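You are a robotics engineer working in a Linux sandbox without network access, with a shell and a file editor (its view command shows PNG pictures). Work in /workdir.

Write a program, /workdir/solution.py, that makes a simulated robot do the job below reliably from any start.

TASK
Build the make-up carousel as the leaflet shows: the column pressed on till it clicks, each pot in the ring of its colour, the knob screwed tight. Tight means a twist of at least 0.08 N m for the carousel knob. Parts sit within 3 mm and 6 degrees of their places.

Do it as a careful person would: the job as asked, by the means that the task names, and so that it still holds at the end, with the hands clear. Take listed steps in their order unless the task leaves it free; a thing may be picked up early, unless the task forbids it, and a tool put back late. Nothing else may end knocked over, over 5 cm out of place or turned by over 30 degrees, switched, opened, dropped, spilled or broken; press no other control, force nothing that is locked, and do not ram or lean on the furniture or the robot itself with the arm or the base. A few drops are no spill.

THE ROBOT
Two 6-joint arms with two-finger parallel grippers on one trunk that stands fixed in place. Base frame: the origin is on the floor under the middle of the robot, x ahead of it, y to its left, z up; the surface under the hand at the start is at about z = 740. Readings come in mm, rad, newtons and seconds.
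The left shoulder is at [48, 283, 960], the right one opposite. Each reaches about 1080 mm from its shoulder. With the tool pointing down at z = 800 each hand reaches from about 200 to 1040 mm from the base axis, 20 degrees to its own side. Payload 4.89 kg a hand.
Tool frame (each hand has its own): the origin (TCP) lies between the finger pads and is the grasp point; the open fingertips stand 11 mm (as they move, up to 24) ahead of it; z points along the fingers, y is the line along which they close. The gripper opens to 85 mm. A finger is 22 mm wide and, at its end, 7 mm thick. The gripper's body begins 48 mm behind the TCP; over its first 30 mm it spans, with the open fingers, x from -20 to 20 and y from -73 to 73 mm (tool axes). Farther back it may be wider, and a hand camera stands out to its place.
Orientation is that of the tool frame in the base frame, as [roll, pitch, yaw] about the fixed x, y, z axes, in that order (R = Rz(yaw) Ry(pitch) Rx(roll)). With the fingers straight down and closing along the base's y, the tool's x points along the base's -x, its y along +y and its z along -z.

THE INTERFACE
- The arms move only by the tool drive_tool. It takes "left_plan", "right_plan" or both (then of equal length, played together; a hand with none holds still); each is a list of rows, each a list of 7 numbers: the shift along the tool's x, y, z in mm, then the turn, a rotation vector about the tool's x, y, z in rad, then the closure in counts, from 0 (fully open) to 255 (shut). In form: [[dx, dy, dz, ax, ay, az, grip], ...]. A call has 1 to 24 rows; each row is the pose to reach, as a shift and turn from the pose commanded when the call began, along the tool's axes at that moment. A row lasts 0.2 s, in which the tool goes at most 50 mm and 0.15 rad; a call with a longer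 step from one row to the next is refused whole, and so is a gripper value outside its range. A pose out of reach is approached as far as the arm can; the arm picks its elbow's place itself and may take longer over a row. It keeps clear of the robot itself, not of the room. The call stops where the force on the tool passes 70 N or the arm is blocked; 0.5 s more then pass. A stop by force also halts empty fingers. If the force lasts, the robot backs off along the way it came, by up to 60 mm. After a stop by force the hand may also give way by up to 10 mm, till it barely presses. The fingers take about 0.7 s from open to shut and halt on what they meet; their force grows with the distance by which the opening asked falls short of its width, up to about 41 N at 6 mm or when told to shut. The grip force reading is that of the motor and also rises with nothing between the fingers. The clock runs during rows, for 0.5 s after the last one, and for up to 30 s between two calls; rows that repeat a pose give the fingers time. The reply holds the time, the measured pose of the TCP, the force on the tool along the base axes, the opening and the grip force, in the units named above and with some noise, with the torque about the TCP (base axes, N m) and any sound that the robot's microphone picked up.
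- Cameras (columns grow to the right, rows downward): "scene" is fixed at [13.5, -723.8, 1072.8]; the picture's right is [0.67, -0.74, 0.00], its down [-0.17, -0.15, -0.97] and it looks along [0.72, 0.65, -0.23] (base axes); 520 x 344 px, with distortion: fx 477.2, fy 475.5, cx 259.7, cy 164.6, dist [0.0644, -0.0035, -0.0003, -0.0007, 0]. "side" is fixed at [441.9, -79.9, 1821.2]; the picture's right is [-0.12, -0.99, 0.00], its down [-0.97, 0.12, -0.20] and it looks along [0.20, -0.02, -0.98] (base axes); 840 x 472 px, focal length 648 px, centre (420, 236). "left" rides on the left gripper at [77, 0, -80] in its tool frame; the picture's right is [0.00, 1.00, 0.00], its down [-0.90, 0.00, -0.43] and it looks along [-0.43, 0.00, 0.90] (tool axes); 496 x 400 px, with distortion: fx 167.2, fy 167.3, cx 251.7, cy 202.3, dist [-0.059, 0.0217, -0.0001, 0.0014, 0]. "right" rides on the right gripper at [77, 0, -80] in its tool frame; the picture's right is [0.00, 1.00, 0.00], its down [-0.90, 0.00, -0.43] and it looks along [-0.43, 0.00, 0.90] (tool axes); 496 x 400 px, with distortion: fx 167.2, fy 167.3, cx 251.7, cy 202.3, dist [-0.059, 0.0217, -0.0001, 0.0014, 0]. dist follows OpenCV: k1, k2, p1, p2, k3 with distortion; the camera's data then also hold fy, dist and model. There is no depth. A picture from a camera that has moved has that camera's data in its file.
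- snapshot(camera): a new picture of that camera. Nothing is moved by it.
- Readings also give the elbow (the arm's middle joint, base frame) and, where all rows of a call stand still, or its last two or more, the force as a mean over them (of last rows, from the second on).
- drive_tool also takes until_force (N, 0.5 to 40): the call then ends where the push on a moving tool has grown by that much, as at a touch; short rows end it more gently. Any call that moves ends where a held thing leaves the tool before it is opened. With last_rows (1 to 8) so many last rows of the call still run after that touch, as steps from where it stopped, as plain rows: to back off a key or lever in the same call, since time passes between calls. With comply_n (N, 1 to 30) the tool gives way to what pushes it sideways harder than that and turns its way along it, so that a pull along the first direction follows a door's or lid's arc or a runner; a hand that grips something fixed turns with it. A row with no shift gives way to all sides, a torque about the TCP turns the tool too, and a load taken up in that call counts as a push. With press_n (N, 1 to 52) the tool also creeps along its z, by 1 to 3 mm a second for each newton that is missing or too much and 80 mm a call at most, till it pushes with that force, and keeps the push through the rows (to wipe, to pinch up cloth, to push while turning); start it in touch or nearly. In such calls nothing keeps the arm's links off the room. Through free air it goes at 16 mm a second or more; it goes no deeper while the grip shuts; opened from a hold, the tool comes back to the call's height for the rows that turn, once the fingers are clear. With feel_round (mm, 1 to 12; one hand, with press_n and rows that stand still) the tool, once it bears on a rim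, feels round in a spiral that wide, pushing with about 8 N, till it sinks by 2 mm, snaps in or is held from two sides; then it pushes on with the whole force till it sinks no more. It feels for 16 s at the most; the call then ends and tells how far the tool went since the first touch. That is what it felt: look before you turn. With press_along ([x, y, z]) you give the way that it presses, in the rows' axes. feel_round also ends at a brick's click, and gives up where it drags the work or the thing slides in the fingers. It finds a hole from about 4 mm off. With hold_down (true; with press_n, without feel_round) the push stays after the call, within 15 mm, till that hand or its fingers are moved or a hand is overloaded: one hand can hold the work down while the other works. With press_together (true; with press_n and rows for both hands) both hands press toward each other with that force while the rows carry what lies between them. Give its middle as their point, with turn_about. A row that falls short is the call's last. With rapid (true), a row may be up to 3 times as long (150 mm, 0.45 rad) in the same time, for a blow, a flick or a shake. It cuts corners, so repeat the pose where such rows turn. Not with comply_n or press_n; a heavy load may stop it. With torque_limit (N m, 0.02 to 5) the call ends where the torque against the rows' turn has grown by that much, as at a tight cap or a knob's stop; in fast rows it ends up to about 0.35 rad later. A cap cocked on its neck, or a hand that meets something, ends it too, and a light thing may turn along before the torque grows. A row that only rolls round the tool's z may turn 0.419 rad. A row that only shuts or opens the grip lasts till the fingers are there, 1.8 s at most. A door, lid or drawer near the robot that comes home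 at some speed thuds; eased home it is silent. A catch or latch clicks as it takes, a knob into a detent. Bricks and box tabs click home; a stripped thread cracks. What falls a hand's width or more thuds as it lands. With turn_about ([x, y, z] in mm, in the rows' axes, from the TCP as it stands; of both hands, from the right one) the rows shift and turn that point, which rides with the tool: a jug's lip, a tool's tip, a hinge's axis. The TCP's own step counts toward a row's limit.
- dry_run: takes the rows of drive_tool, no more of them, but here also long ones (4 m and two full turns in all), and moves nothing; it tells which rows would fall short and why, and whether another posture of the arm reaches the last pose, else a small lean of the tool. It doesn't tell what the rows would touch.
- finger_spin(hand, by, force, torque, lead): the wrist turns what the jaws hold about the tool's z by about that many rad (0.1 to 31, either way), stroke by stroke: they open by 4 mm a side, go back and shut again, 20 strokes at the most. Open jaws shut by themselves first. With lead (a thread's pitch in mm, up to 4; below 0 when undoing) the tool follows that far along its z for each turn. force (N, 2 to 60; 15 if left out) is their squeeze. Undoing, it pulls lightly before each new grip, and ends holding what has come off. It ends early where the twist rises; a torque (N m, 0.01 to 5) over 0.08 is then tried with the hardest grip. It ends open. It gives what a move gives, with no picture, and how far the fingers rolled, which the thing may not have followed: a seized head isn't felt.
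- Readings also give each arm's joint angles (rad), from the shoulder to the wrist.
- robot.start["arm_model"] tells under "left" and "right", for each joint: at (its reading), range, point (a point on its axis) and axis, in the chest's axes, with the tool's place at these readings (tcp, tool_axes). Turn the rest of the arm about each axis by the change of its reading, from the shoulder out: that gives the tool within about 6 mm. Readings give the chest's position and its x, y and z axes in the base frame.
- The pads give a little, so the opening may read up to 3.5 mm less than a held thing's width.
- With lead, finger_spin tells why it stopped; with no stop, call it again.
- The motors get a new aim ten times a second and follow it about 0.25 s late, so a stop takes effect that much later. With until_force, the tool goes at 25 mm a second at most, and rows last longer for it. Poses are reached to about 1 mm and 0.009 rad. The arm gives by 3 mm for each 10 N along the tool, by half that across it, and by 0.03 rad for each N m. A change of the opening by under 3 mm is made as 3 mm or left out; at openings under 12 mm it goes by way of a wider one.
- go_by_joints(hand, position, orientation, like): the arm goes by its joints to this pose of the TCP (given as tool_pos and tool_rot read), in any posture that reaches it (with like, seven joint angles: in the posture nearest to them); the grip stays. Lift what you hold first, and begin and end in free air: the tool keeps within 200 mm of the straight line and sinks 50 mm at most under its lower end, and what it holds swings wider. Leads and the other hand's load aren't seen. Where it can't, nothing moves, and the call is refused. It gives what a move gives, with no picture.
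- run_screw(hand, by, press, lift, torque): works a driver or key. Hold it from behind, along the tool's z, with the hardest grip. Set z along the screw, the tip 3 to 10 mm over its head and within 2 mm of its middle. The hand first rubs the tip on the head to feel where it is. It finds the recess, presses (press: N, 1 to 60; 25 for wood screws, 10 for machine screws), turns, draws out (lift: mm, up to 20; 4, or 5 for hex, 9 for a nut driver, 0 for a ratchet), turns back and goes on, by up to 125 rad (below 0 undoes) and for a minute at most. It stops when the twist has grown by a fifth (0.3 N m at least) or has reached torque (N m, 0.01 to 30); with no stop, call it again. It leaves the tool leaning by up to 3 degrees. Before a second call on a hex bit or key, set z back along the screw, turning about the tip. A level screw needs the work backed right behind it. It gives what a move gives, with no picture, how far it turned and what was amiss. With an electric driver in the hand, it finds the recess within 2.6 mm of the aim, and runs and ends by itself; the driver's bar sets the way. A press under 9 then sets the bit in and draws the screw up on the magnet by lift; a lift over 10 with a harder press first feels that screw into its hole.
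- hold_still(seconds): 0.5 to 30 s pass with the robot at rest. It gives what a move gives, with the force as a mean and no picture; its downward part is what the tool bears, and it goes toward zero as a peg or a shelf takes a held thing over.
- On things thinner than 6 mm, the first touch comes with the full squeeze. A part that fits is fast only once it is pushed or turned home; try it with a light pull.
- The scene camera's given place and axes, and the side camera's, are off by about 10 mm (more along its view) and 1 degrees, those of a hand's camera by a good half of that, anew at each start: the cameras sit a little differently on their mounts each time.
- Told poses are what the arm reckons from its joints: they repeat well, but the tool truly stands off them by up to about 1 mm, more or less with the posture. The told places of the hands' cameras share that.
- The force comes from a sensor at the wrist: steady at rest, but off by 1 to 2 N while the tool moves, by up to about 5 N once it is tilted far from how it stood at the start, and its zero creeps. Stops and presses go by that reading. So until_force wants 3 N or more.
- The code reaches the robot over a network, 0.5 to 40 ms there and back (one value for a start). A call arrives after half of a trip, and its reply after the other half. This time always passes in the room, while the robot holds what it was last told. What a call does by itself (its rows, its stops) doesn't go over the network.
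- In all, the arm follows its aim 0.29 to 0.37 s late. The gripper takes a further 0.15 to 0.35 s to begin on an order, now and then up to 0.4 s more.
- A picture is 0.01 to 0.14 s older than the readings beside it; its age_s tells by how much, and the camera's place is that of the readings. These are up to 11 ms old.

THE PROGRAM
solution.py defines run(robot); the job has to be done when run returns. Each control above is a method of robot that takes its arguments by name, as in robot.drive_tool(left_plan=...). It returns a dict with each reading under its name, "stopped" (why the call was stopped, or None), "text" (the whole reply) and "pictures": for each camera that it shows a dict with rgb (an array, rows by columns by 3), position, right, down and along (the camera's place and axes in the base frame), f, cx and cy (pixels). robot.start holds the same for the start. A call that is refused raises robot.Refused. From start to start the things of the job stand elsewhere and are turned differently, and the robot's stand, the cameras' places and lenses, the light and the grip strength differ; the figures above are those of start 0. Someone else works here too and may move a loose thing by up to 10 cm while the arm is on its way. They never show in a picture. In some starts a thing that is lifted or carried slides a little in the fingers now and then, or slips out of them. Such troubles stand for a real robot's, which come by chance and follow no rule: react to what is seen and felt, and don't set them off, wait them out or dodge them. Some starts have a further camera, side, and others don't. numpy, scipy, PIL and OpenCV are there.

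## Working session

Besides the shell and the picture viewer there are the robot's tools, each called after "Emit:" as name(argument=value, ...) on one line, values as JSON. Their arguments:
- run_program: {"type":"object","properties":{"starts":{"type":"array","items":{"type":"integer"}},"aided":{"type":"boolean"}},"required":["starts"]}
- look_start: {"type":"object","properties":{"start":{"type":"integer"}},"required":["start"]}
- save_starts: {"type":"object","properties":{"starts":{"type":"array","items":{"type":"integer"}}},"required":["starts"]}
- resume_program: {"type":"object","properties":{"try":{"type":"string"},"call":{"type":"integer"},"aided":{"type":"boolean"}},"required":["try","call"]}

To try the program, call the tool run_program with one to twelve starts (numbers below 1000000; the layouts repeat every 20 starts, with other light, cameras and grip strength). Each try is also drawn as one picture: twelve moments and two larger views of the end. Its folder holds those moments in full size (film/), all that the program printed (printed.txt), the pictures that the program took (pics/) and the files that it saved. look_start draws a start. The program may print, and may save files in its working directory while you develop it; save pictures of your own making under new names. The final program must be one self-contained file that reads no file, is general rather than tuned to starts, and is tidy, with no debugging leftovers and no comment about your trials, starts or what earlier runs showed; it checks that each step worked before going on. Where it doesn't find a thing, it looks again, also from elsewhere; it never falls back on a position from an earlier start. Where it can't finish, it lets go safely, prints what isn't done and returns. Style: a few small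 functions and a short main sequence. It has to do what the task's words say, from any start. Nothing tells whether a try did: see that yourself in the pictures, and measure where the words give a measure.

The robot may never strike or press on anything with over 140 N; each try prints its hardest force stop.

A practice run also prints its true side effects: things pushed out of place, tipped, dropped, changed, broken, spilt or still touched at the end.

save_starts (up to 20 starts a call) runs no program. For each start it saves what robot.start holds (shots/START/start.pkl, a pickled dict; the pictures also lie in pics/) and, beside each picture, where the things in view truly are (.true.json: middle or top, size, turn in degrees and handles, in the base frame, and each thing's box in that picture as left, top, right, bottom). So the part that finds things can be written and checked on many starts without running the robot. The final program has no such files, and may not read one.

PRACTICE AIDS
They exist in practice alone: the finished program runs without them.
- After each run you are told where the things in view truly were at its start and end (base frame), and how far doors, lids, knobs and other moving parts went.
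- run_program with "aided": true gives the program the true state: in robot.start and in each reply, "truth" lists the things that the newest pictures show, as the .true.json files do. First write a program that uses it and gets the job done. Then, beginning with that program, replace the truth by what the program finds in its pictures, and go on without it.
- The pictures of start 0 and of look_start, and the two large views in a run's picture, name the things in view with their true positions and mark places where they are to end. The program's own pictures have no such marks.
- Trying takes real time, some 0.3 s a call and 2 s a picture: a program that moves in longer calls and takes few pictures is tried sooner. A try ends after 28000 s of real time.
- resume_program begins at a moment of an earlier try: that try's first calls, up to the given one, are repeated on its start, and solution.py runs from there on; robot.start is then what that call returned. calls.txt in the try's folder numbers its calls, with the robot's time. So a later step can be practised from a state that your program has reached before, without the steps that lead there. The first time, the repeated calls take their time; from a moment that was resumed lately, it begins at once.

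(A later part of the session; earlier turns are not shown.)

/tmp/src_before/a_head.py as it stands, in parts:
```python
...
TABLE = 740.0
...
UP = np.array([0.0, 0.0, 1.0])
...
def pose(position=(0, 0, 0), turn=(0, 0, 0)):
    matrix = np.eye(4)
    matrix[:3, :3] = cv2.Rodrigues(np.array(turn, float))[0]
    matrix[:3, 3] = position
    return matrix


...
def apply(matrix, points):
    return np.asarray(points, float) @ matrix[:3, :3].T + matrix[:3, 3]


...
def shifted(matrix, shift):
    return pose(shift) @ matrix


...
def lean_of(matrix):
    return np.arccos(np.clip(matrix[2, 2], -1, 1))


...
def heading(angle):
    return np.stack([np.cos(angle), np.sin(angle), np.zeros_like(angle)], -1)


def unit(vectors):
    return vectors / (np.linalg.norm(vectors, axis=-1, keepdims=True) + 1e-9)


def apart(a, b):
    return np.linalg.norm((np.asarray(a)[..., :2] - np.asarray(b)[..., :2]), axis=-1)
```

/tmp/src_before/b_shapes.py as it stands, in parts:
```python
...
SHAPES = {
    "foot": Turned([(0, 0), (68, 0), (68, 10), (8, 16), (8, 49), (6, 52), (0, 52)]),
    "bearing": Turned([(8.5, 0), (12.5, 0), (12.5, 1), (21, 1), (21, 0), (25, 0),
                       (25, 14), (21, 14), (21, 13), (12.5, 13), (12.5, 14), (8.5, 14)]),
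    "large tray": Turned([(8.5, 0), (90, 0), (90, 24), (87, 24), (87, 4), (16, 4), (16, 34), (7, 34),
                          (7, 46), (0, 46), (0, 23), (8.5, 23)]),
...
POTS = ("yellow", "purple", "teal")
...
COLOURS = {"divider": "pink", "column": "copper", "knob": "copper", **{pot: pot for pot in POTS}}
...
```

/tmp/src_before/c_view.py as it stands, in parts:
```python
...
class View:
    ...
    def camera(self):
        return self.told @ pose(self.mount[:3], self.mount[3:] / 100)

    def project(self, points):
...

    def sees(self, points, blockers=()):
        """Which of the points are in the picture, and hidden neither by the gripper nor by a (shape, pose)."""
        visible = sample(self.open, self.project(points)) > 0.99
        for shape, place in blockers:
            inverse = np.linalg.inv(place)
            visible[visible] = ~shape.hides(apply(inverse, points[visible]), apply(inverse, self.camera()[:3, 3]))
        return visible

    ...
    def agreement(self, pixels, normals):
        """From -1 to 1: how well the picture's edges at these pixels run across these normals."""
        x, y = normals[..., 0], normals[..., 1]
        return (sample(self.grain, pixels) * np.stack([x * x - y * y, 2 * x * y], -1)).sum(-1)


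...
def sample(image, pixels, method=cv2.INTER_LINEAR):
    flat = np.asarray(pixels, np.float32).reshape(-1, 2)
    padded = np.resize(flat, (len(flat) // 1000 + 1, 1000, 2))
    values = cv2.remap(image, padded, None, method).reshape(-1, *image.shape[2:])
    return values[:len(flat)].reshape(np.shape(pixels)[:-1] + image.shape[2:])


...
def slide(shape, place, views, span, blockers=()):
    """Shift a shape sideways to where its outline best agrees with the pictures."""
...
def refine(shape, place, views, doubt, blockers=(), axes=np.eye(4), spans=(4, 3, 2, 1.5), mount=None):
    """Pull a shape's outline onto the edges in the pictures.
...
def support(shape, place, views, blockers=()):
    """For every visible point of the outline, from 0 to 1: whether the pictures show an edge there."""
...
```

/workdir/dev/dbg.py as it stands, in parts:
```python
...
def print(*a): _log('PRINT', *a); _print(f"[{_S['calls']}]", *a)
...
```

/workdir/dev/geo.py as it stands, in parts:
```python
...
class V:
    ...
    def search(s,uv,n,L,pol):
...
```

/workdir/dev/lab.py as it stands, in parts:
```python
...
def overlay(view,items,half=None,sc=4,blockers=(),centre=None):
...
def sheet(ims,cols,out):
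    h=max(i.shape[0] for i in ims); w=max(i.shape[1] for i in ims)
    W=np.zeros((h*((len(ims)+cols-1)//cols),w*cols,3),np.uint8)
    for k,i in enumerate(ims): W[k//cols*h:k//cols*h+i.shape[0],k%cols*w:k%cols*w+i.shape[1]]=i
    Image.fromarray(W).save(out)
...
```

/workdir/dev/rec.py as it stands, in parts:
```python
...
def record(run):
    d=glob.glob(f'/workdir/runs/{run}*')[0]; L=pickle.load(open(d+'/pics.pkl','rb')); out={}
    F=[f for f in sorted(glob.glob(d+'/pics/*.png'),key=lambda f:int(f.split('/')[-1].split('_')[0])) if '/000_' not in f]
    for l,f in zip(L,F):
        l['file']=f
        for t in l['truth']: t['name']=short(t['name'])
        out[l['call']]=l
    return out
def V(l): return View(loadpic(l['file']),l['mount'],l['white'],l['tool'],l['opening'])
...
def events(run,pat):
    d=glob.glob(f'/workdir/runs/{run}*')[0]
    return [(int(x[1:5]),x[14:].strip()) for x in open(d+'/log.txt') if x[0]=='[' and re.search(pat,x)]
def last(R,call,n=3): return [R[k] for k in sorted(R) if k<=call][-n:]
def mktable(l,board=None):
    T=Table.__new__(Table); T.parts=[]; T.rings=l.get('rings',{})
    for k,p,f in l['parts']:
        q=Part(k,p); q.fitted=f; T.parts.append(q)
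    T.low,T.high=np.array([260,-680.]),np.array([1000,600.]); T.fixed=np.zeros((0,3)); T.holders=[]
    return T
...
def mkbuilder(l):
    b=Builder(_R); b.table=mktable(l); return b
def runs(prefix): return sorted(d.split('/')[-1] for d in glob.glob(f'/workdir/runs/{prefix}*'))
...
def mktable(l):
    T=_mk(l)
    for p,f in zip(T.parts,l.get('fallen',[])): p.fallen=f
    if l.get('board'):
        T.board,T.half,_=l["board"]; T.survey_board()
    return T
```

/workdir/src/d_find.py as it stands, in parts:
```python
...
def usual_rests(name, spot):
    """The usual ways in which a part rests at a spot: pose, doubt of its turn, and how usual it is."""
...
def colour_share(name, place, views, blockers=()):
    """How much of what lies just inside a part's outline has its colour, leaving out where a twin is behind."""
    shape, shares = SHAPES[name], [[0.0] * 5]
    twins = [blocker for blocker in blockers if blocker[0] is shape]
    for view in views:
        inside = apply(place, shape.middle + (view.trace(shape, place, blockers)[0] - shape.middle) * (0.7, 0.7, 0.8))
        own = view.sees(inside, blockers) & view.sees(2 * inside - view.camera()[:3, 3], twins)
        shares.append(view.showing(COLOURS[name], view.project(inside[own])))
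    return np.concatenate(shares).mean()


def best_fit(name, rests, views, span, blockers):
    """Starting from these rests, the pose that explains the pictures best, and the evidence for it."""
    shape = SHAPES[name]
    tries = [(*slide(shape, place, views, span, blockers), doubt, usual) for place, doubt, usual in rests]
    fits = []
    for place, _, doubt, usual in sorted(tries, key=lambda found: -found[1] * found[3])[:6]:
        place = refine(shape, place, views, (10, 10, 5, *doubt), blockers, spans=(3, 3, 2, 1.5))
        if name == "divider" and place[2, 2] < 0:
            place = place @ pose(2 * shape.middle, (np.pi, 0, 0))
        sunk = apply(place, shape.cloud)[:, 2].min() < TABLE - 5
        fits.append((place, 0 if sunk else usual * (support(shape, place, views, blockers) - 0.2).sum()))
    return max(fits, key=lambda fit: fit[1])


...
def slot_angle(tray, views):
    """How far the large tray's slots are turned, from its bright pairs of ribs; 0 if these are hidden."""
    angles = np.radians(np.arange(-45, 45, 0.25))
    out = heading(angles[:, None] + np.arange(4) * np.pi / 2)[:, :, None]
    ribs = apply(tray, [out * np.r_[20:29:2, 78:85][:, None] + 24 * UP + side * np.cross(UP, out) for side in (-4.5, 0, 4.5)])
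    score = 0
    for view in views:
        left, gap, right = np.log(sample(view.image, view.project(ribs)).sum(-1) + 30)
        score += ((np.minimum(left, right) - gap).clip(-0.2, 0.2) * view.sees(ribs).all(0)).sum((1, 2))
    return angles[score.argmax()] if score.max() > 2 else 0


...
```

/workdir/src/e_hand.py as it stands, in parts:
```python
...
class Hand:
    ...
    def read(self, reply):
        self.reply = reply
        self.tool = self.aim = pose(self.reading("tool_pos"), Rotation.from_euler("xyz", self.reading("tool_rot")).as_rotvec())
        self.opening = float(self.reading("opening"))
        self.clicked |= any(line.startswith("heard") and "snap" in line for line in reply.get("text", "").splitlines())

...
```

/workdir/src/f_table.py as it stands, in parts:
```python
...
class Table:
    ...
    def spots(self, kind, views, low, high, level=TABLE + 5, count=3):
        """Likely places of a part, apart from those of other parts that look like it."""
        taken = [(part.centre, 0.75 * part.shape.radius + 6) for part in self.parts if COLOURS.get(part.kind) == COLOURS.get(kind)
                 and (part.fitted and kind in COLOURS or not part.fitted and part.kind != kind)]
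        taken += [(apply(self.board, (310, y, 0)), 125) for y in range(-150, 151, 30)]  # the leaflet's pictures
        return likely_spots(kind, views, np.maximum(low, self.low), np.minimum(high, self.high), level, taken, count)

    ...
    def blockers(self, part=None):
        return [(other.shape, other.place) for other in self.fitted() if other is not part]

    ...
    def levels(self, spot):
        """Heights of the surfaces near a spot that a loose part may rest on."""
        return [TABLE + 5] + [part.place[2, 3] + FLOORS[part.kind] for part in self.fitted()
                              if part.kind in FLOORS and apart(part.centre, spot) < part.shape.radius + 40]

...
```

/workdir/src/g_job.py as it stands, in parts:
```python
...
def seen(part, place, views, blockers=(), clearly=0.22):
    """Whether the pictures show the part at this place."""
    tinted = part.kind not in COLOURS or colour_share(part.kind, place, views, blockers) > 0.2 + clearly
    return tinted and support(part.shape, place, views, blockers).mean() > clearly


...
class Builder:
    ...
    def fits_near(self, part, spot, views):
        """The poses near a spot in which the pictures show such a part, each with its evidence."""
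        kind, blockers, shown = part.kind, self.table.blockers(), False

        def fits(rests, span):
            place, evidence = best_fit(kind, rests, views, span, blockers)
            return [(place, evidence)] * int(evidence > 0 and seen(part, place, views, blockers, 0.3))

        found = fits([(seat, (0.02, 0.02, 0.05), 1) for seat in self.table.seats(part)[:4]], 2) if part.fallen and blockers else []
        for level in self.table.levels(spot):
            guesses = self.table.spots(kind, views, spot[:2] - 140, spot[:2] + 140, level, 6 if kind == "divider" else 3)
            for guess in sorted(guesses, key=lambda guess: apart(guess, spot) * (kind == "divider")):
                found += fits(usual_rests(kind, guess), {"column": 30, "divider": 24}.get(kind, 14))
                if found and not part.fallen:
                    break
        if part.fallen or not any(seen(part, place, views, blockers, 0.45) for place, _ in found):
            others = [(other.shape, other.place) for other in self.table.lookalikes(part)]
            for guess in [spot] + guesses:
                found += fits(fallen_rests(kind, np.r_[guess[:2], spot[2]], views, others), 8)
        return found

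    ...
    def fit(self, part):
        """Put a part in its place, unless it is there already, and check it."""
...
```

View /workdir/v.png

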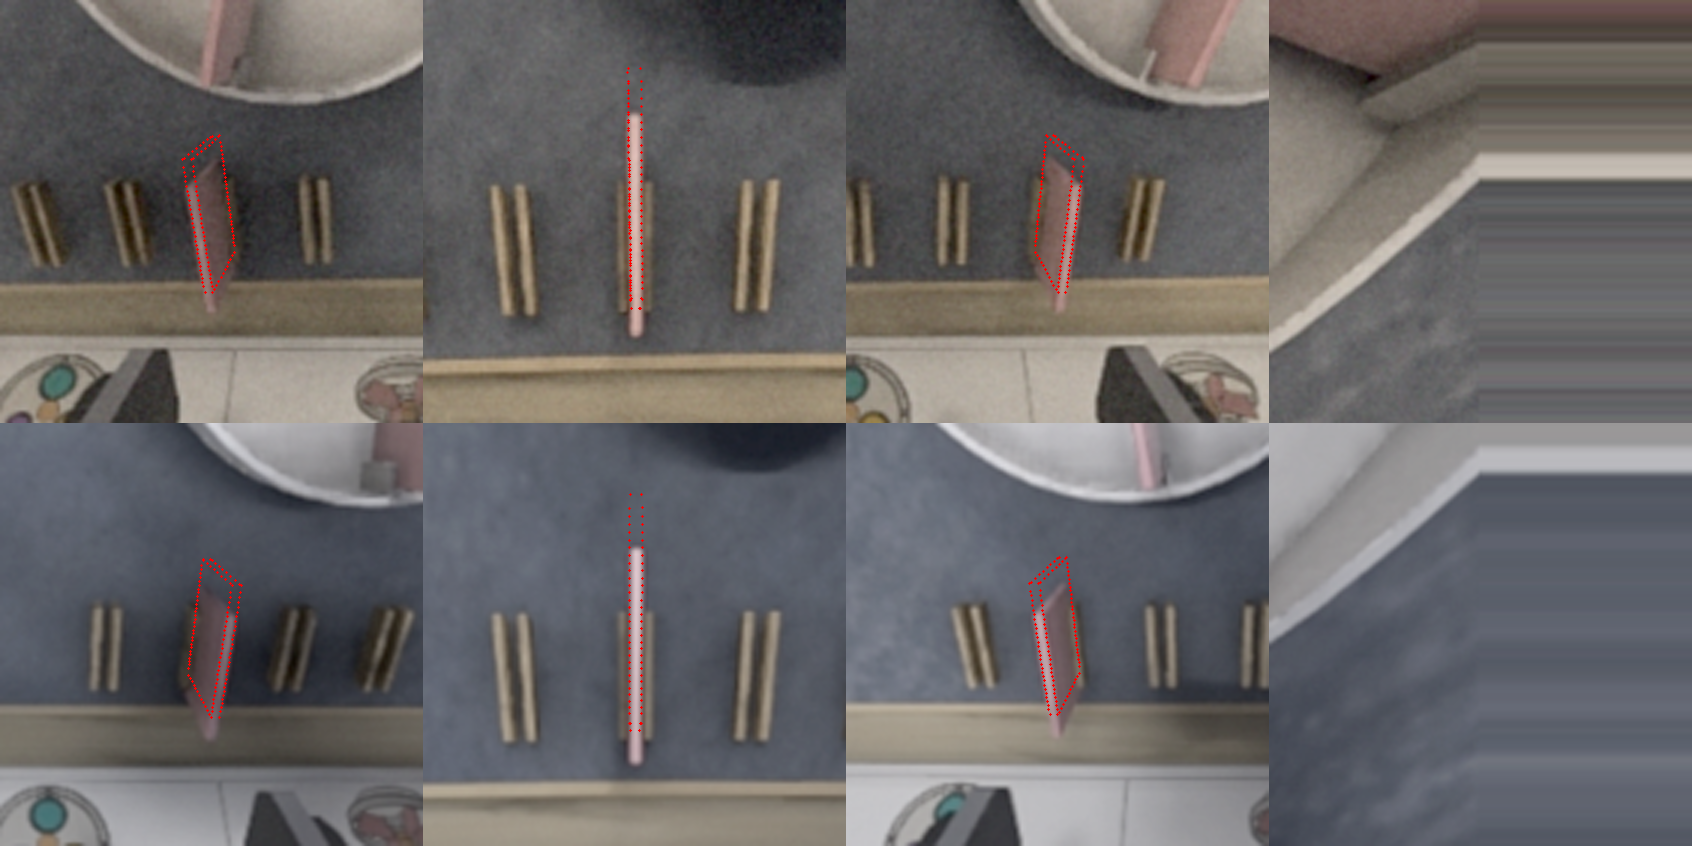

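```bash
cd /workdir; cat > /tmp/t1.py <<'E'
exec(open('/workdir/dev/rec.py').read())
for run,call in (('031_start307',204),('031_start308',193)):
    R=record(run); L=last(R,call); views=[V(l) for l in L]; b=mkbuilder(L[-1]); T=b.table
    part=[p for p in T.parts if p.kind=='divider' and not p.fitted][0]; spot=part.centre
    print(run,spot,[p.centre for p in T.parts if p.kind=='divider' and p.fitted])
    bl=T.blockers()
    for level in T.levels(spot):
        g=T.spots('divider',views,spot[:2]-140,spot[:2]+140,level,6); print(level,g)
        for guess in sorted(g,key=lambda q:apart(q,spot))[:3]:
            pl,ev=best_fit('divider',usual_rests('divider',guess),views,24,bl)
            print('  ',guess,apply(pl,part.shape.middle),ev,seen(part,pl,views,bl,0.3),seen(part,pl,views,bl,0.45),support(part.shape,pl,views,bl).mean())
E
python3 /tmp/t1.py
```

```text
031_start307 [ 744.01 -106.72  771.  ] [array([640.66, -78.41, 805.  ]), array([538.9 , -48.75, 805.  ]), array([604.61, -12.7 , 805.  ])]
745.0 [array([ 746.36, -106.71,  745.  ]), array([605.29,  21.13, 745.  ]), array([666.26, -97.1 , 745.  ]), array([609.26, -78.72, 745.  ]), array([665.01, -59.72, 745.  ]), array([ 709.01, -107.22,  745.  ])]
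   [ 746.36 -106.71  745.  ] [752.38 -81.43 743.87] 135.5072700125957 False False 0.48348801257865215
   [ 709.01 -107.22  745.  ] [ 734.16 -106.73  771.95] 87.97640812797133 True True 0.45500408153035166
   [666.26 -97.1  745.  ] [ 670.63 -104.3   777.79] 21.004622208197745 False False 0.30002201051522737
031_start308 [738.97  14.67 771.  ] [array([520.44,  49.91, 805.  ]), array([625.56,  63.55, 805.  ]), array([579.82,   4.17, 805.  ])]
745.0 [array([740.19,  15.45, 745.  ]), array([629.01,  91.94, 745.  ]), array([703.97,  14.17, 745.  ])]
   [740.19  15.45 745.  ] [747.65  40.83 743.11] 162.86606037432207 False False 0.5407239756784981
   [703.97  14.17 745.  ] [727.12  15.99 771.02] 95.26104035643924 True True 0.47611895755489636
   [629.01  91.94 745.  ] [649.98 104.76 770.12] 31.38500831304092 False False 0.45310490575032997
```

```bash
cd /workdir; cat dev/t_rec.py; cat > /tmp/t2.py <<'E'
exec(open('/workdir/dev/rec.py').read())
ims=[]
for run,call,kind in (('031_start300',166,'divider'),('031_start300',208,'divider'),('031_start301',439,'purple')):
    R=record(run); L=last(R,call); views=[V(l) for l in L]; nxt=R[min(k for k in R if k>call)]
    T=mktable(nxt)
    cands=[p for p in T.parts if p.kind==kind and not p.fitted and p.fallen]
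    ev=events(run,'checked False')
    c=[np.array([float(x) for x in re.search(r'at \[(.*?)\]',e).group(1).split()]) for k,e in ev if k==call][0]
    part=min(cands,key=lambda p:apart(p.centre,c)); part.place=shifted(part.place,c-part.centre)
    bl=T.blockers(part)
    level = refine(part.shape, part.place, views, (1, 1, 0, 0, 0, 0.02), bl, spans=(2, 1.5))
    free = refine(part.shape, slide(part.shape, part.place, views, 4, bl)[0], views, (3, 3, 2, 0.05, 0.05, 0.05), bl)
    print(run,call,part.centre,'level',apply(level,part.shape.middle),'sup',support(part.shape,level,views,bl).mean(),'col',colour_share(kind,level,views,bl),'free',apply(free,part.shape.middle),support(part.shape,free,views,bl).mean())
    for v in views: ims.append(overlay(v,[(part.shape,level)],half=60,sc=4,blockers=bl))
sheet(ims,3,'/workdir/v.png')
E
python3 /tmp/t2.py
```

```text
exec(open('/workdir/dev/rec.py').read())
# re-run recognise on every recorded look_round that followed a drop
for run in sum([runs(a) for a in sys.argv[1:]],[]):
  R=record(run); calls=sorted(R)
  for call,txt in events(run,'slipped out|sit right'):
    kind=re.search(r"the (.*) (slipped|doesn)",txt)[1]
    nxt=[c for c in calls if c>call][:3]; fnd=[c for c,t in events(run,'found '+kind) if c>call][:1]
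    for L in [[R[c] for c in nxt]]+[last(R,c) for c in fnd if c!=nxt[-1]]:
        if len(L)<3 or L[0]['hand']!=L[2]['hand']: continue
        vs=[V(l) for l in L]; b=mkbuilder(L[-1]); T=b.table
        part=[p for p in T.parts if p.kind==kind and not p.fitted][0]; part.fallen=True
        spot=np.r_[(L[0]['tool'][:2,3]+L[2]['tool'][:2,3])/2+(20,0),part.centre[2]]
        t0=time.time(); place=b.recognise(part,spot,vs); tt=[t for l in L for t in tr(l,kind)]
        if place is None: print(run[4:],L[-1]['call'],kind,'NONE, nearest truth %.0f'%min([999]+[apart(t['centre'],spot) for t in tt])); continue
        place=settled(part,place,vs,T.blockers()); c=apply(place,part.shape.middle)
        t=min(tt,key=lambda t:np.linalg.norm(t['centre']-c)) if tt else dict(centre=0*c,tilt=0); part.place=place
        print(run[4:],L[-1]['call'],kind,'at',np.round(c),'err %.1f'%np.linalg.norm(c-t['centre']),'lean %.0f'%np.degrees(lean_of(place)),t['tilt'],'twin' if T.twin_at(part,place) else '','SEAT' if kind!='foot' and T.in_seat(part) else '','%.0fs'%(time.time()-t0),flush=True)
031_start300 166 [592.8 -33.5 805. ] level [592.72 -32.66 805.  ] sup 0.3055040952087924 col 0.8198529411764706 free [592.12 -33.01 806.73] 0.4609171957505654
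031_start300 208 [640.3 -91.7 805. ] level [640.31 -91.76 805.  ] sup 0.2675957566930339 col 0.8610354223433242 free [642.95 -95.71 799.82] 0.37640627200686516
031_start301 439 [646.9 -43.7 915. ] level [646.68 -43.42 915.  ] sup 0.31856698930404814 col 0.9739130434782609 free [646.45 -45.75 914.32] 0.42547492918269836
```

View /workdir/v.png

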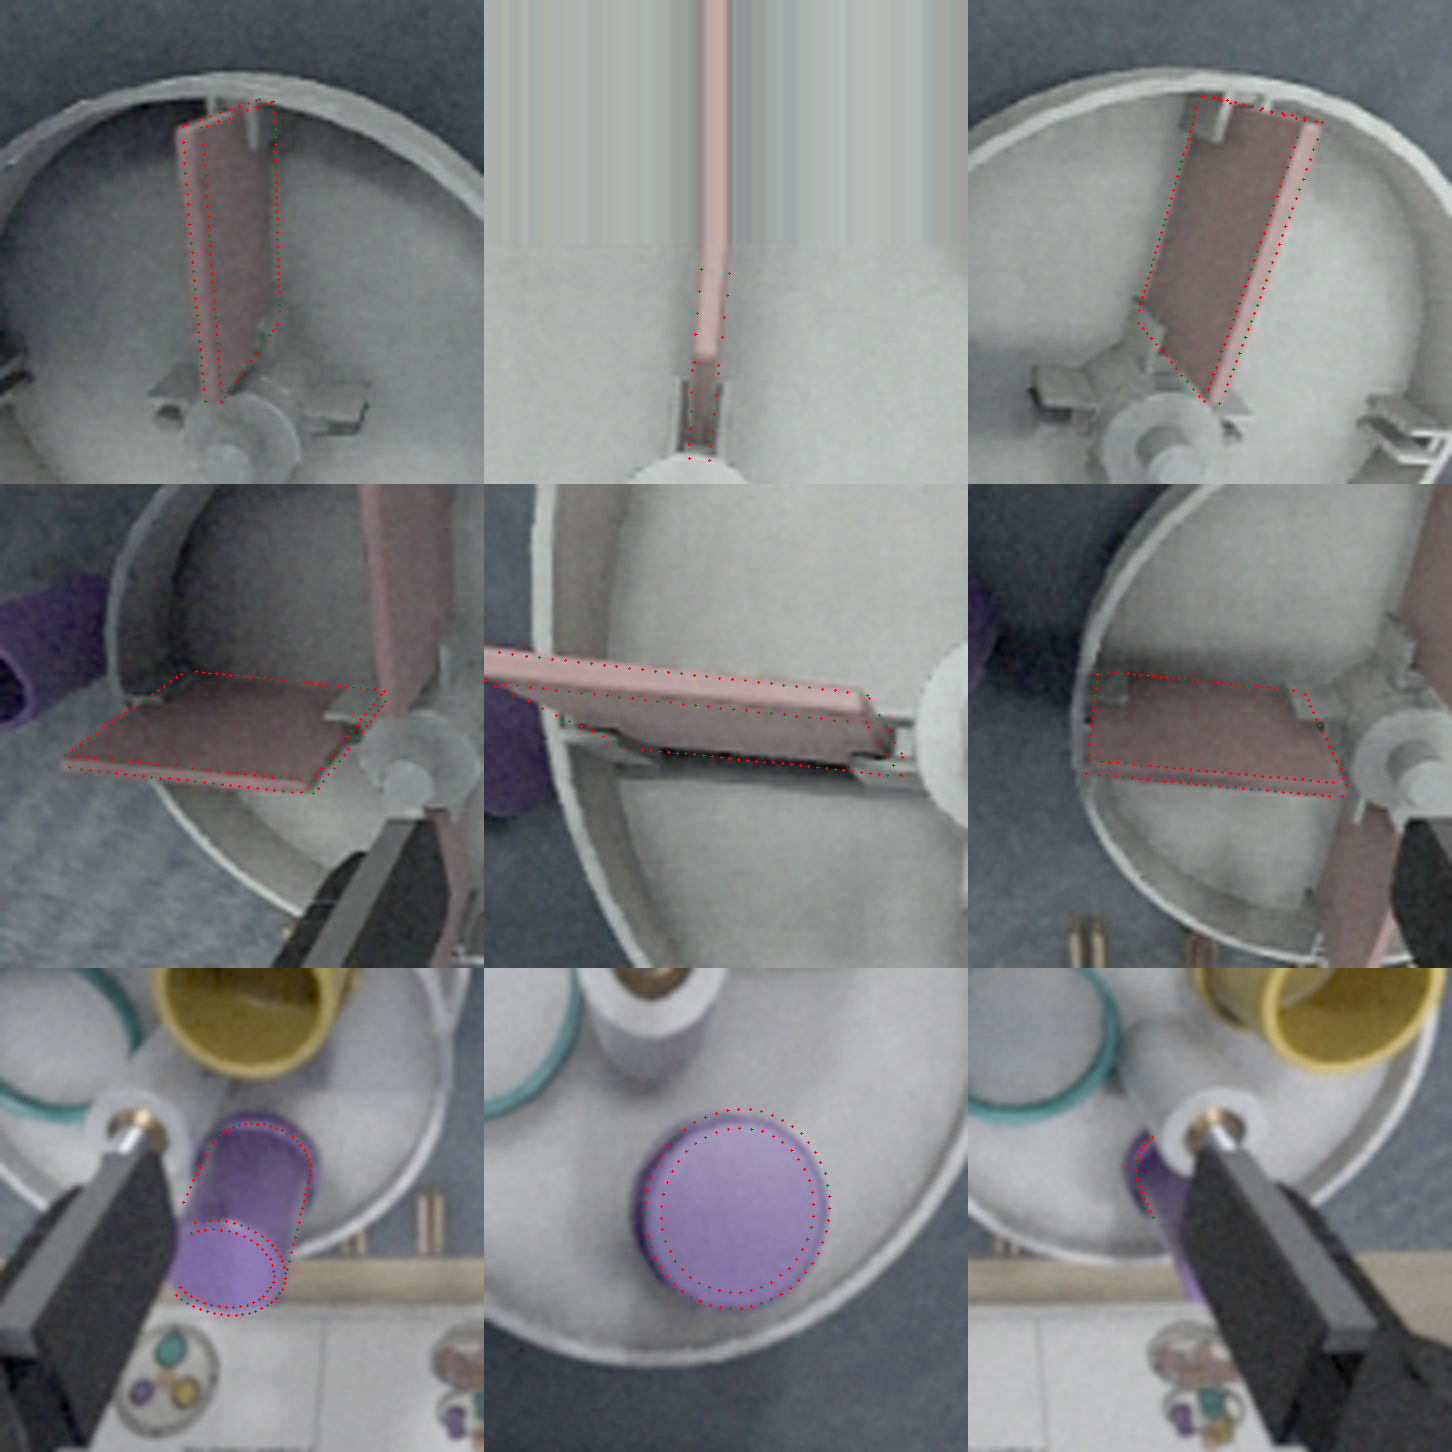

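```bash
cd /workdir; ls runs/031_start301 runs/031_start301/film; cat > /tmp/t3.py <<'E'
exec(open('/workdir/dev/rec.py').read())
ims=[]
for run in runs('031'):
    R=record(run); l=R[sorted(R)[-3]]; v=V(l); p=[p for k,p,f in l['parts'] if k=='small tray'][0]
    ims.append(overlay(v,[],half=75,sc=2,centre=v.project(apply(p,(0,0,30)))))
sheet(ims,5,'/workdir/v.png')
E
python3 /tmp/t3.py
```

```text
runs/031_start301:
calls.txt
film
film.png
log.txt
pics
pics.pkl
printed.txt
solution.py

runs/031_start301/film:
00_0s.png
01_47s.png
02_82s.png
03_128s.png
04_191s.png
05_277s.png
06_381s.png
07_541s.png
08_745s.png
09_875s.png
10_1067s.png
11_1251s.png
```

View /workdir/v.png

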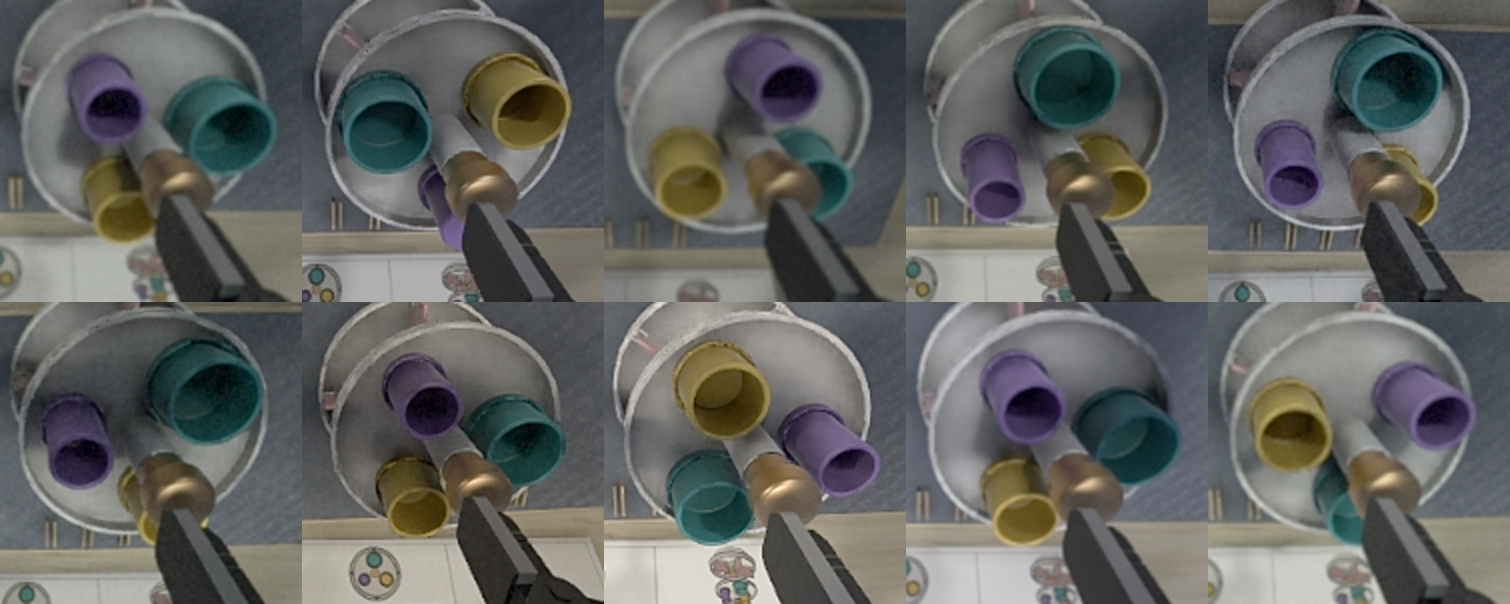

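```bash
cd /workdir; cat > /tmp/t4.py <<'E'
exec(open('/workdir/dev/rec.py').read())
ims=[]
run='031_start301'; R=record(run)
for call in (400,416,477):
    L=last(R,call); views=[V(l) for l in L]; nxt=R[min(k for k in R if k>call)]
    place=[p for k,p,f in nxt['parts'] if k=='purple'][0]; sh=SHAPES['purple']
    flip=place@pose(2*sh.middle,(np.pi,0,0))
    for pl in (place,flip):
        pl=refine(sh,pl,views,(3,3,2,.05,.05,.05))
        s=support(sh,pl,views); print(call,pl[:3,2],s.mean(),(s-.2).sum(),len(s))
    for v in views: ims.append(overlay(v,[(sh,place)],half=45,sc=4))
sheet(ims,3,'/workdir/v.png')
E
python3 /tmp/t4.py; grep -a -h -E "found (purple|teal|yellow|knob).*lean (8|9|1[0-9][0-9])" runs/0[123]*/log.txt | wc -l;  grep -a -E "found (purple|teal|yellow).*lean ([5-9][0-9]\.|1[0-9][0-9])" runs/0*/log.txt | cut -c1-190
```

```text
400 [-0.12  0.99 -0.01] 0.6410159000153948 157.88369220551135 358
400 [ 0.13 -0.99 -0.1 ] 0.6425496061792786 158.87530861836103 359
416 [-0.01  0.01  1.  ] 0.4492435108202033 99.69740432808132 400
416 [ 0. -0. -1.] 0.6824750529091431 103.24966132255663 214
477 [-0.02  0.01  1.  ] 0.3454398677775899 46.104438085495985 317
477 [ 0. -0. -1.] 0.46493863094882737 51.13315577312369 193
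52
runs/019_start21/log.txt:[ 300  485.9] found purple at [ 660.4 -461.1  759.2] lean 92.6 ERR [-0.6  0.9  2.2] tt 90 yaw 7.0 [0.71, 0.76, 0.55]
runs/019_start66/log.txt:[ 365  618.5] found purple at [ 428.3 -145.7  757.7] lean 90.2 ERR [0.3 0.3 0.7] tt 90 yaw -89.0 [0.73, 0.76, 0.71]
runs/020_start141/log.txt:[ 308  485.4] found purple at [ 660.2 -461.5  757.8] lean 93.7 ERR [-0.8  0.5  0.8] tt 90 yaw 7.0 [0.67, 0.64, 0.6]
runs/021_start203/log.txt:[ 416  758.7] found purple at [ 586.5 -293.9  766.3] lean 89.8 ERR [-0.5  0.1  1.3] tt 90 yaw 178.0 [0.55, 0.73, 0.6]
runs/021_start204/log.txt:[ 439  782.8] found purple at [ 488.7 -321.1  758. ] lean 90.2 ERR [-0.3 -0.1  1. ] tt 90 yaw 134.0 [0.75, 0.8, 0.72]
runs/021_start208/log.txt:[ 494 1022.0] found purple at [ 498.9 -160.2  765. ] lean 91.0 ERR [-0.1 -0.2  0. ] tt 90 yaw 173.0 [0.64, 0.79, 0.67]
runs/031_start301/log.txt:[ 400  737.3] found purple at [ 660.6 -460.3  757. ] lean 90.5 [0.6, 0.74, 0.61]
runs/031_start306/log.txt:[ 302  548.4] found purple at [ 426.8 -146.5  757.9] lean 90.2 [0.73, 0.76, 0.73]
```

View /workdir/v.png

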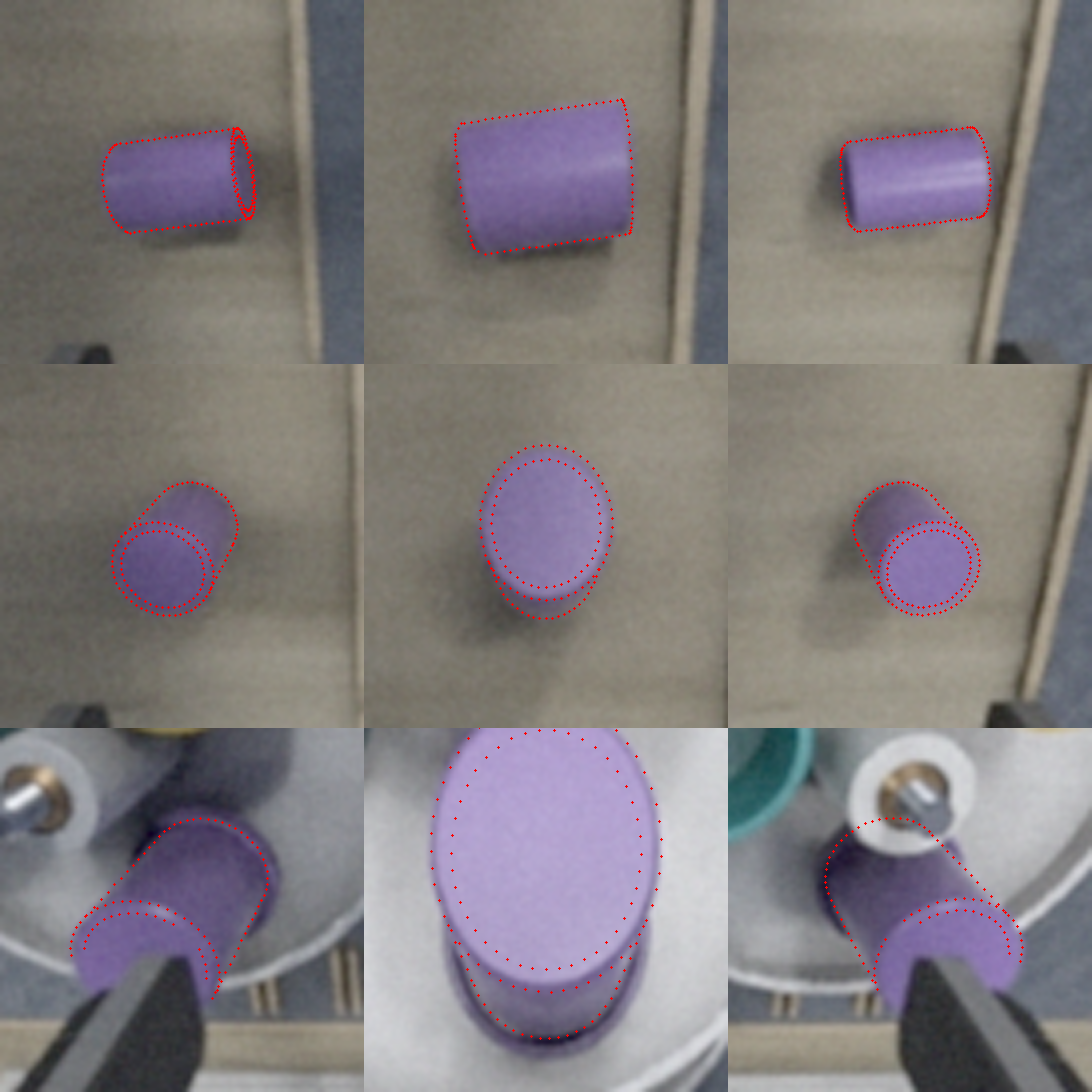

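```bash
cd /workdir; cat > /tmp/t5.py <<'E'
exec(open('/workdir/dev/rec.py').read())
from multiprocessing import Pool
def feats(sh,place,v,bl=()):
    top=apply(place,sh.height*UP); facing=unit(v.camera()[:3,3]-top)@place[:3,2]
    if facing<0.15: return None
    out=heading(np.arange(48)*np.pi/24)
    rim,inner,inside=(apply(place,(sh.radius-d)*out+sh.height*UP) for d in (1.5,3,6))
    ok=v.sees(inner,bl)&v.sees(inside,bl)&v.sees(rim,bl)
    if ok.sum()<10: return None
    px=v.project(inner); nm=unit(np.roll(px,1,0)-np.roll(px,-1,0))[:,::-1]*[1,-1]
    ag=v.agreement(px,nm)[ok].mean()
    b=lambda p: np.log(sample(v.image,v.project(p)).sum(-1)+30)
    d=(b(rim)-b(inside))[ok]
    ins=[b(apply(place,(sh.radius-e)*out+sh.height*UP))[ok] for e in (5,8,11,14)]
    return round(facing,2),int(ok.sum()),round(float(ag),2),round(float(d.mean()),3),round(float(np.std(ins)),3)
def one(run):
    rows=[]
    try: R=record(run)
    except Exception: return rows
    for call,txt in events(run,'found (purple|teal|yellow)'):
        kind=txt.split()[1]; sh=SHAPES[kind]
        try:
            L=last(R,call); nxt=R[min(k for k in R if k>call)]; views=[V(l) for l in L]
            place=[p for k,p,f in nxt['parts'] if k==kind][0]
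        except Exception as e: continue
        c=np.array([float(x) for x in re.search(r'at \[(.*?)\]',txt).group(1).split()])
        if np.linalg.norm(apply(place,sh.middle)-c)>1: continue
        flip=place@pose(2*sh.middle,(np.pi,0,0))
        rows.append((run,call,kind,round(np.degrees(lean_of(place))),[feats(sh,place,v) for v in views],[feats(sh,flip,v) for v in views]))
    return rows
with Pool(6) as P: rows=sum(P.map(one,[r for r in runs('0') if r>='019']),[])
pickle.dump(rows,open('/tmp/mouth.pkl','wb'))
up=np.array([f for r in rows if r[3]<30 and not(r[0]=='031_start301' and r[2]=='purple') for f in r[4] if f])
print(len(up)); print(np.percentile(up,[0,1,5,25,50,75,100],axis=0))
for r in rows:
    if r[3]>30 or (r[0]=='031_start301' and r[2]=='purple'): print(r)
E
python3 /tmp/t5.py 2>&1 | sed 's/np.float64//g'; nproc
```

```text
304
[[ 0.74 10.    0.69  0.41  0.08]
 [ 0.75 48.    0.78  0.49  0.09]
 [ 0.85 48.    0.81  0.54  0.12]
 [ 0.87 48.    0.88  0.65  0.21]
 [ 0.9  48.    0.91  0.76  0.26]
 [ 0.98 48.    0.94  0.85  0.36]
 [ 0.99 48.    0.98  1.26  0.75]]
('019_start21', 300, 'purple', 93, [None, None, None], [((0.25), 48, 0.44, 0.076, 0.084), None, None])
('019_start66', 365, 'purple', 90, [((0.28), 48, 0.81, 0.368, 0.177), None, ((0.29), 48, 0.83, 0.5, 0.167)], [None, None, None])
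('020_start141', 308, 'purple', 94, [None, None, None], [((0.31), 48, 0.41, 0.071, 0.078), None, None])
('021_start203', 416, 'purple', 90, [None, None, ((0.2), 48, 0.61, 0.255, 0.144)], [None, None, None])
('021_start204', 439, 'purple', 90, [None, None, ((0.37), 48, 0.85, 0.433, 0.152)], [None, None, None])
('021_start208', 494, 'purple', 91, [None, None, ((0.2), 48, 0.68, 0.234, 0.169)], [((0.18), 48, 0.57, 0.07, 0.108), None, None])
('031_start301', 400, 'purple', 90, [((0.22), 48, 0.5, 0.041, 0.048), None, None], [None, None, None])
('031_start301', 416, 'purple', 0, [((0.88), 48, 0.45, -0.025, 0.059), ((0.98), 48, 0.19, -0.096, 0.056), ((0.88), 48, 0.49, -0.058, 0.01)], [None, None, None])
('031_start301', 477, 'purple', 1, [None, ((0.95), 48, 0.01, -0.076, 0.014), ((0.74), 13, 0.21, 0.038, 0.07)], [None, None, None])
('031_start306', 302, 'purple', 90, [((0.29), 48, 0.79, 0.352, 0.174), None, ((0.29), 48, 0.8, 0.406, 0.171)], [None, None, None])
2
```

```bash
cd /workdir; cp -r src /tmp/src_031; python3 - <<'E'
import re
def sub(f,a,b):
    s=open(f).read(); assert s.count(a)==1,(f,a,s.count(a)); open(f,'w').write(s.replace(a,b))
f='src/d_find.py'
sub(f,'''    """How much of what lies just inside a part's outline has its colour, leaving out where a twin is behind."""
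''','''    """How much of what lies just inside a part's outline has its colour, leaving out where a twin is behind."""
    if name not in COLOURS:
        return 1
''')
sub(f,'''def best_fit(name, rests, views, span, blockers):
    """Starting from these rests, the pose that explains the pictures best, and the evidence for it."""
    shape = SHAPES[name]
    tries = [(*slide(shape, place, views, span, blockers), doubt, usual) for place, doubt, usual in rests]
    fits = []
    for place, _, doubt, usual in sorted(tries, key=lambda found: -found[1] * found[3])[:6]:
        place = refine(shape, place, views, (10, 10, 5, *doubt), blockers, spans=(3, 3, 2, 1.5))
        if name == "divider" and place[2, 2] < 0:
            place = place @ pose(2 * shape.middle, (np.pi, 0, 0))
        sunk = apply(place, shape.cloud)[:, 2].min() < TABLE - 5
        fits.append((place, 0 if sunk else usual * (support(shape, place, views, blockers) - 0.2).sum()))
    return max(fits, key=lambda fit: fit[1])
''','''def hollowness(shape, place, views, blockers):
    """Above 0 where the top of a pot at this pose shows as a rim round a darker inside, below 0 where it looks closed."""
    out, top, score = heading(np.arange(48) * np.pi / 24), shape.height * UP, 0
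    rings = apply(place, [(shape.radius - depth) * out + top for depth in (1.5, 6)])
    for view in views:
        facing = unit(view.camera()[:3, 3] - apply(place, top)) @ place[:3, 2]
        rim, inside = view.brightness(rings)
        score += max(facing - 0.1, 0) * ((rim - inside - 0.15) * view.sees(rings[1], blockers)).mean()
    return score


def right_way_round(name, place, views, blockers):
    """A pot's outline hardly tells its ends apart, but its hollow does. A divider's upper edge counts as its top."""
    shape = SHAPES[name]
    ways = place, place @ pose(2 * shape.middle, (np.pi, 0, 0))
    if name in POTS:
        return max(ways, key=lambda way: hollowness(shape, way, views, blockers))
    return ways[int(name == "divider" and place[2, 2] < 0)]


def best_fit(name, rests, views, span, blockers):
    """Starting from these rests, the pose that explains the pictures best, and the evidence for it."""
    shape, tries, fits = SHAPES[name], [], []
    for place, doubt, usual in rests:
        place, score = slide(shape, place, views, span, blockers)
        tries.append((colour_share(name, place, views, blockers) > 0.3, score * usual, place, doubt, usual))
    for *_, place, doubt, usual in sorted(tries, key=lambda found: found[:2])[-6:]:
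        place = refine(shape, place, views, (10, 10, 5, *doubt), blockers, spans=(3, 3, 2, 1.5))
        place = right_way_round(name, place, views, blockers)
        likely = apply(place, shape.cloud)[:, 2].min() > TABLE - 5 and colour_share(name, place, views, blockers) > 0.5
        fits.append((place, likely * usual * (support(shape, place, views, blockers) - 0.2).sum()))
    return max(fits, key=lambda fit: fit[1])
''')
sub(f,"np.log(sample(view.image, view.project(ribs)).sum(-1) + 30)","view.brightness(ribs)")
sub('src/c_view.py','''    def sees(self, points''','''    def brightness(self, points):
        return np.log(sample(self.image, self.project(points)).sum(-1) + 30)

    def sees(self, points''')
f='src/g_job.py'
sub(f,"    tinted = part.kind not in COLOURS or colour_share(","    tinted = colour_share(")
sub(f,"kind, blockers, shown = part.kind, self.table.blockers(), False","kind, blockers = part.kind, self.table.blockers()")
E
cat > /tmp/t6.py <<'E'
exec(open('/workdir/dev/rec.py').read())
from multiprocessing import Pool
def one(run):
    rows=[]
    try: R=record(run)
    except Exception: return rows
    for call,txt in events(run,'checked (True|False)'):
        m=re.search(r'checked (\w+) (.*?) at \[(.*?)\]',txt); ok,kind=m[1],m[2]; c=np.array([float(x) for x in m[3].split()])
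        if kind not in ('divider',)+POTS+('knob','bearing'): continue
        try: L=last(R,call); nxt=R[min([k for k in R if k>call] or [call])]; views=[V(l) for l in L]; T=mktable(nxt)
        except Exception as e: continue
        part=min([p for p in T.parts if p.kind==kind],key=lambda p:apart(p.centre,c))
        if apart(part.centre,c)>1: continue
        part.place=shifted(part.place,c-part.centre); bl=T.blockers(part); sh=part.shape
        a=refine(sh,part.place,views,(1,1,0,0,0,0.02),bl,spans=(2,1.5))
        b=refine(sh,part.place,views,(1,1,1,0.01,0.01,0.02),bl,spans=(2,2,1.5))
        e=re.search(r'ERR (\[.*?\] tt \S+)',txt)
        rows.append((run[1:],call,kind,ok,round(float(support(sh,a,views,bl).mean()),2),round(float(support(sh,b,views,bl).mean()),2),np.round(apply(b,sh.middle)-c,1),round(float(hollowness(sh,b,views,bl)),2) if kind in POTS else None,e[1] if e else ''))
    return rows
with Pool(2) as P: rows=sum(P.map(one,[r for r in runs('0') if r>='021']),[])
for k in ('divider',)+POTS+('knob','bearing'):
    x=np.array([(r[4],r[5],r[6][2],r[7] or 0) for r in rows if r[2]==k and r[3]=='True']); print(k,len(x),np.percentile(x,[0,5,50,100],axis=0).T.tolist())
for r in rows:
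    if r[3]=='False': print(r)
E
python3 /tmp/t6.py 2>&1 | cut -c1-330
```

```text
divider 76 [[0.33, 0.36, 0.49, 0.65], [0.35, 0.42, 0.52, 0.67], [-2.0, -0.625, 0.35, 2.1], [0.0, 0.0, 0.0, 0.0]]
yellow 28 [[0.6, 0.6135, 0.705, 0.76], [0.63, 0.65, 0.73, 0.79], [-1.7, -1.325, 0.1, 1.7], [0.7, 0.8170000000000001, 1.08, 1.62]]
purple 28 [[0.36, 0.4225, 0.65, 0.74], [0.36, 0.49500000000000005, 0.665, 0.76], [-1.1, -0.73, 0.2, 2.6], [-0.38, 0.14750000000000013, 1.4649999999999999, 2.05]]
teal 27 [[0.47, 0.583, 0.68, 0.8], [0.57, 0.61, 0.69, 0.8], [-1.1, -0.94, 0.3, 1.4], [0.76, 0.876, 1.24, 1.5]]
knob 24 [[0.33, 0.45, 0.59, 0.7], [0.39, 0.5715, 0.6, 0.73], [-1.7, -1.5, -0.55, 0.7], [0.0, 0.0, 0.0, 0.0]]
bearing 22 [[0.52, 0.5705, 0.66, 0.73], [0.56, 0.5705, 0.675, 0.74], [-1.1, -1.095, 0.15000000000000002, 1.4], [0.0, 0.0, 0.0, 0.0]]
('31_start300', 166, 'divider', 'False', 0.31, 0.46, array([-0.3,  0.5,  1.7]), None, '')
('31_start300', 179, 'divider', 'False', 0.28, 0.49, array([ 0.1,  0.7, -2.1]), None, '')
('31_start300', 208, 'divider', 'False', 0.27, 0.42, array([-0.7,  0. ,  1.7]), None, '')
('31_start300', 221, 'divider', 'False', 0.31, 0.46, array([ 0.4, -0.3, -1.9]), None, '')
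('31_start301', 439, 'purple', 'False', 0.32, 0.35, array([ 0. ,  0.3, -0.8]), -0.33, '')
```

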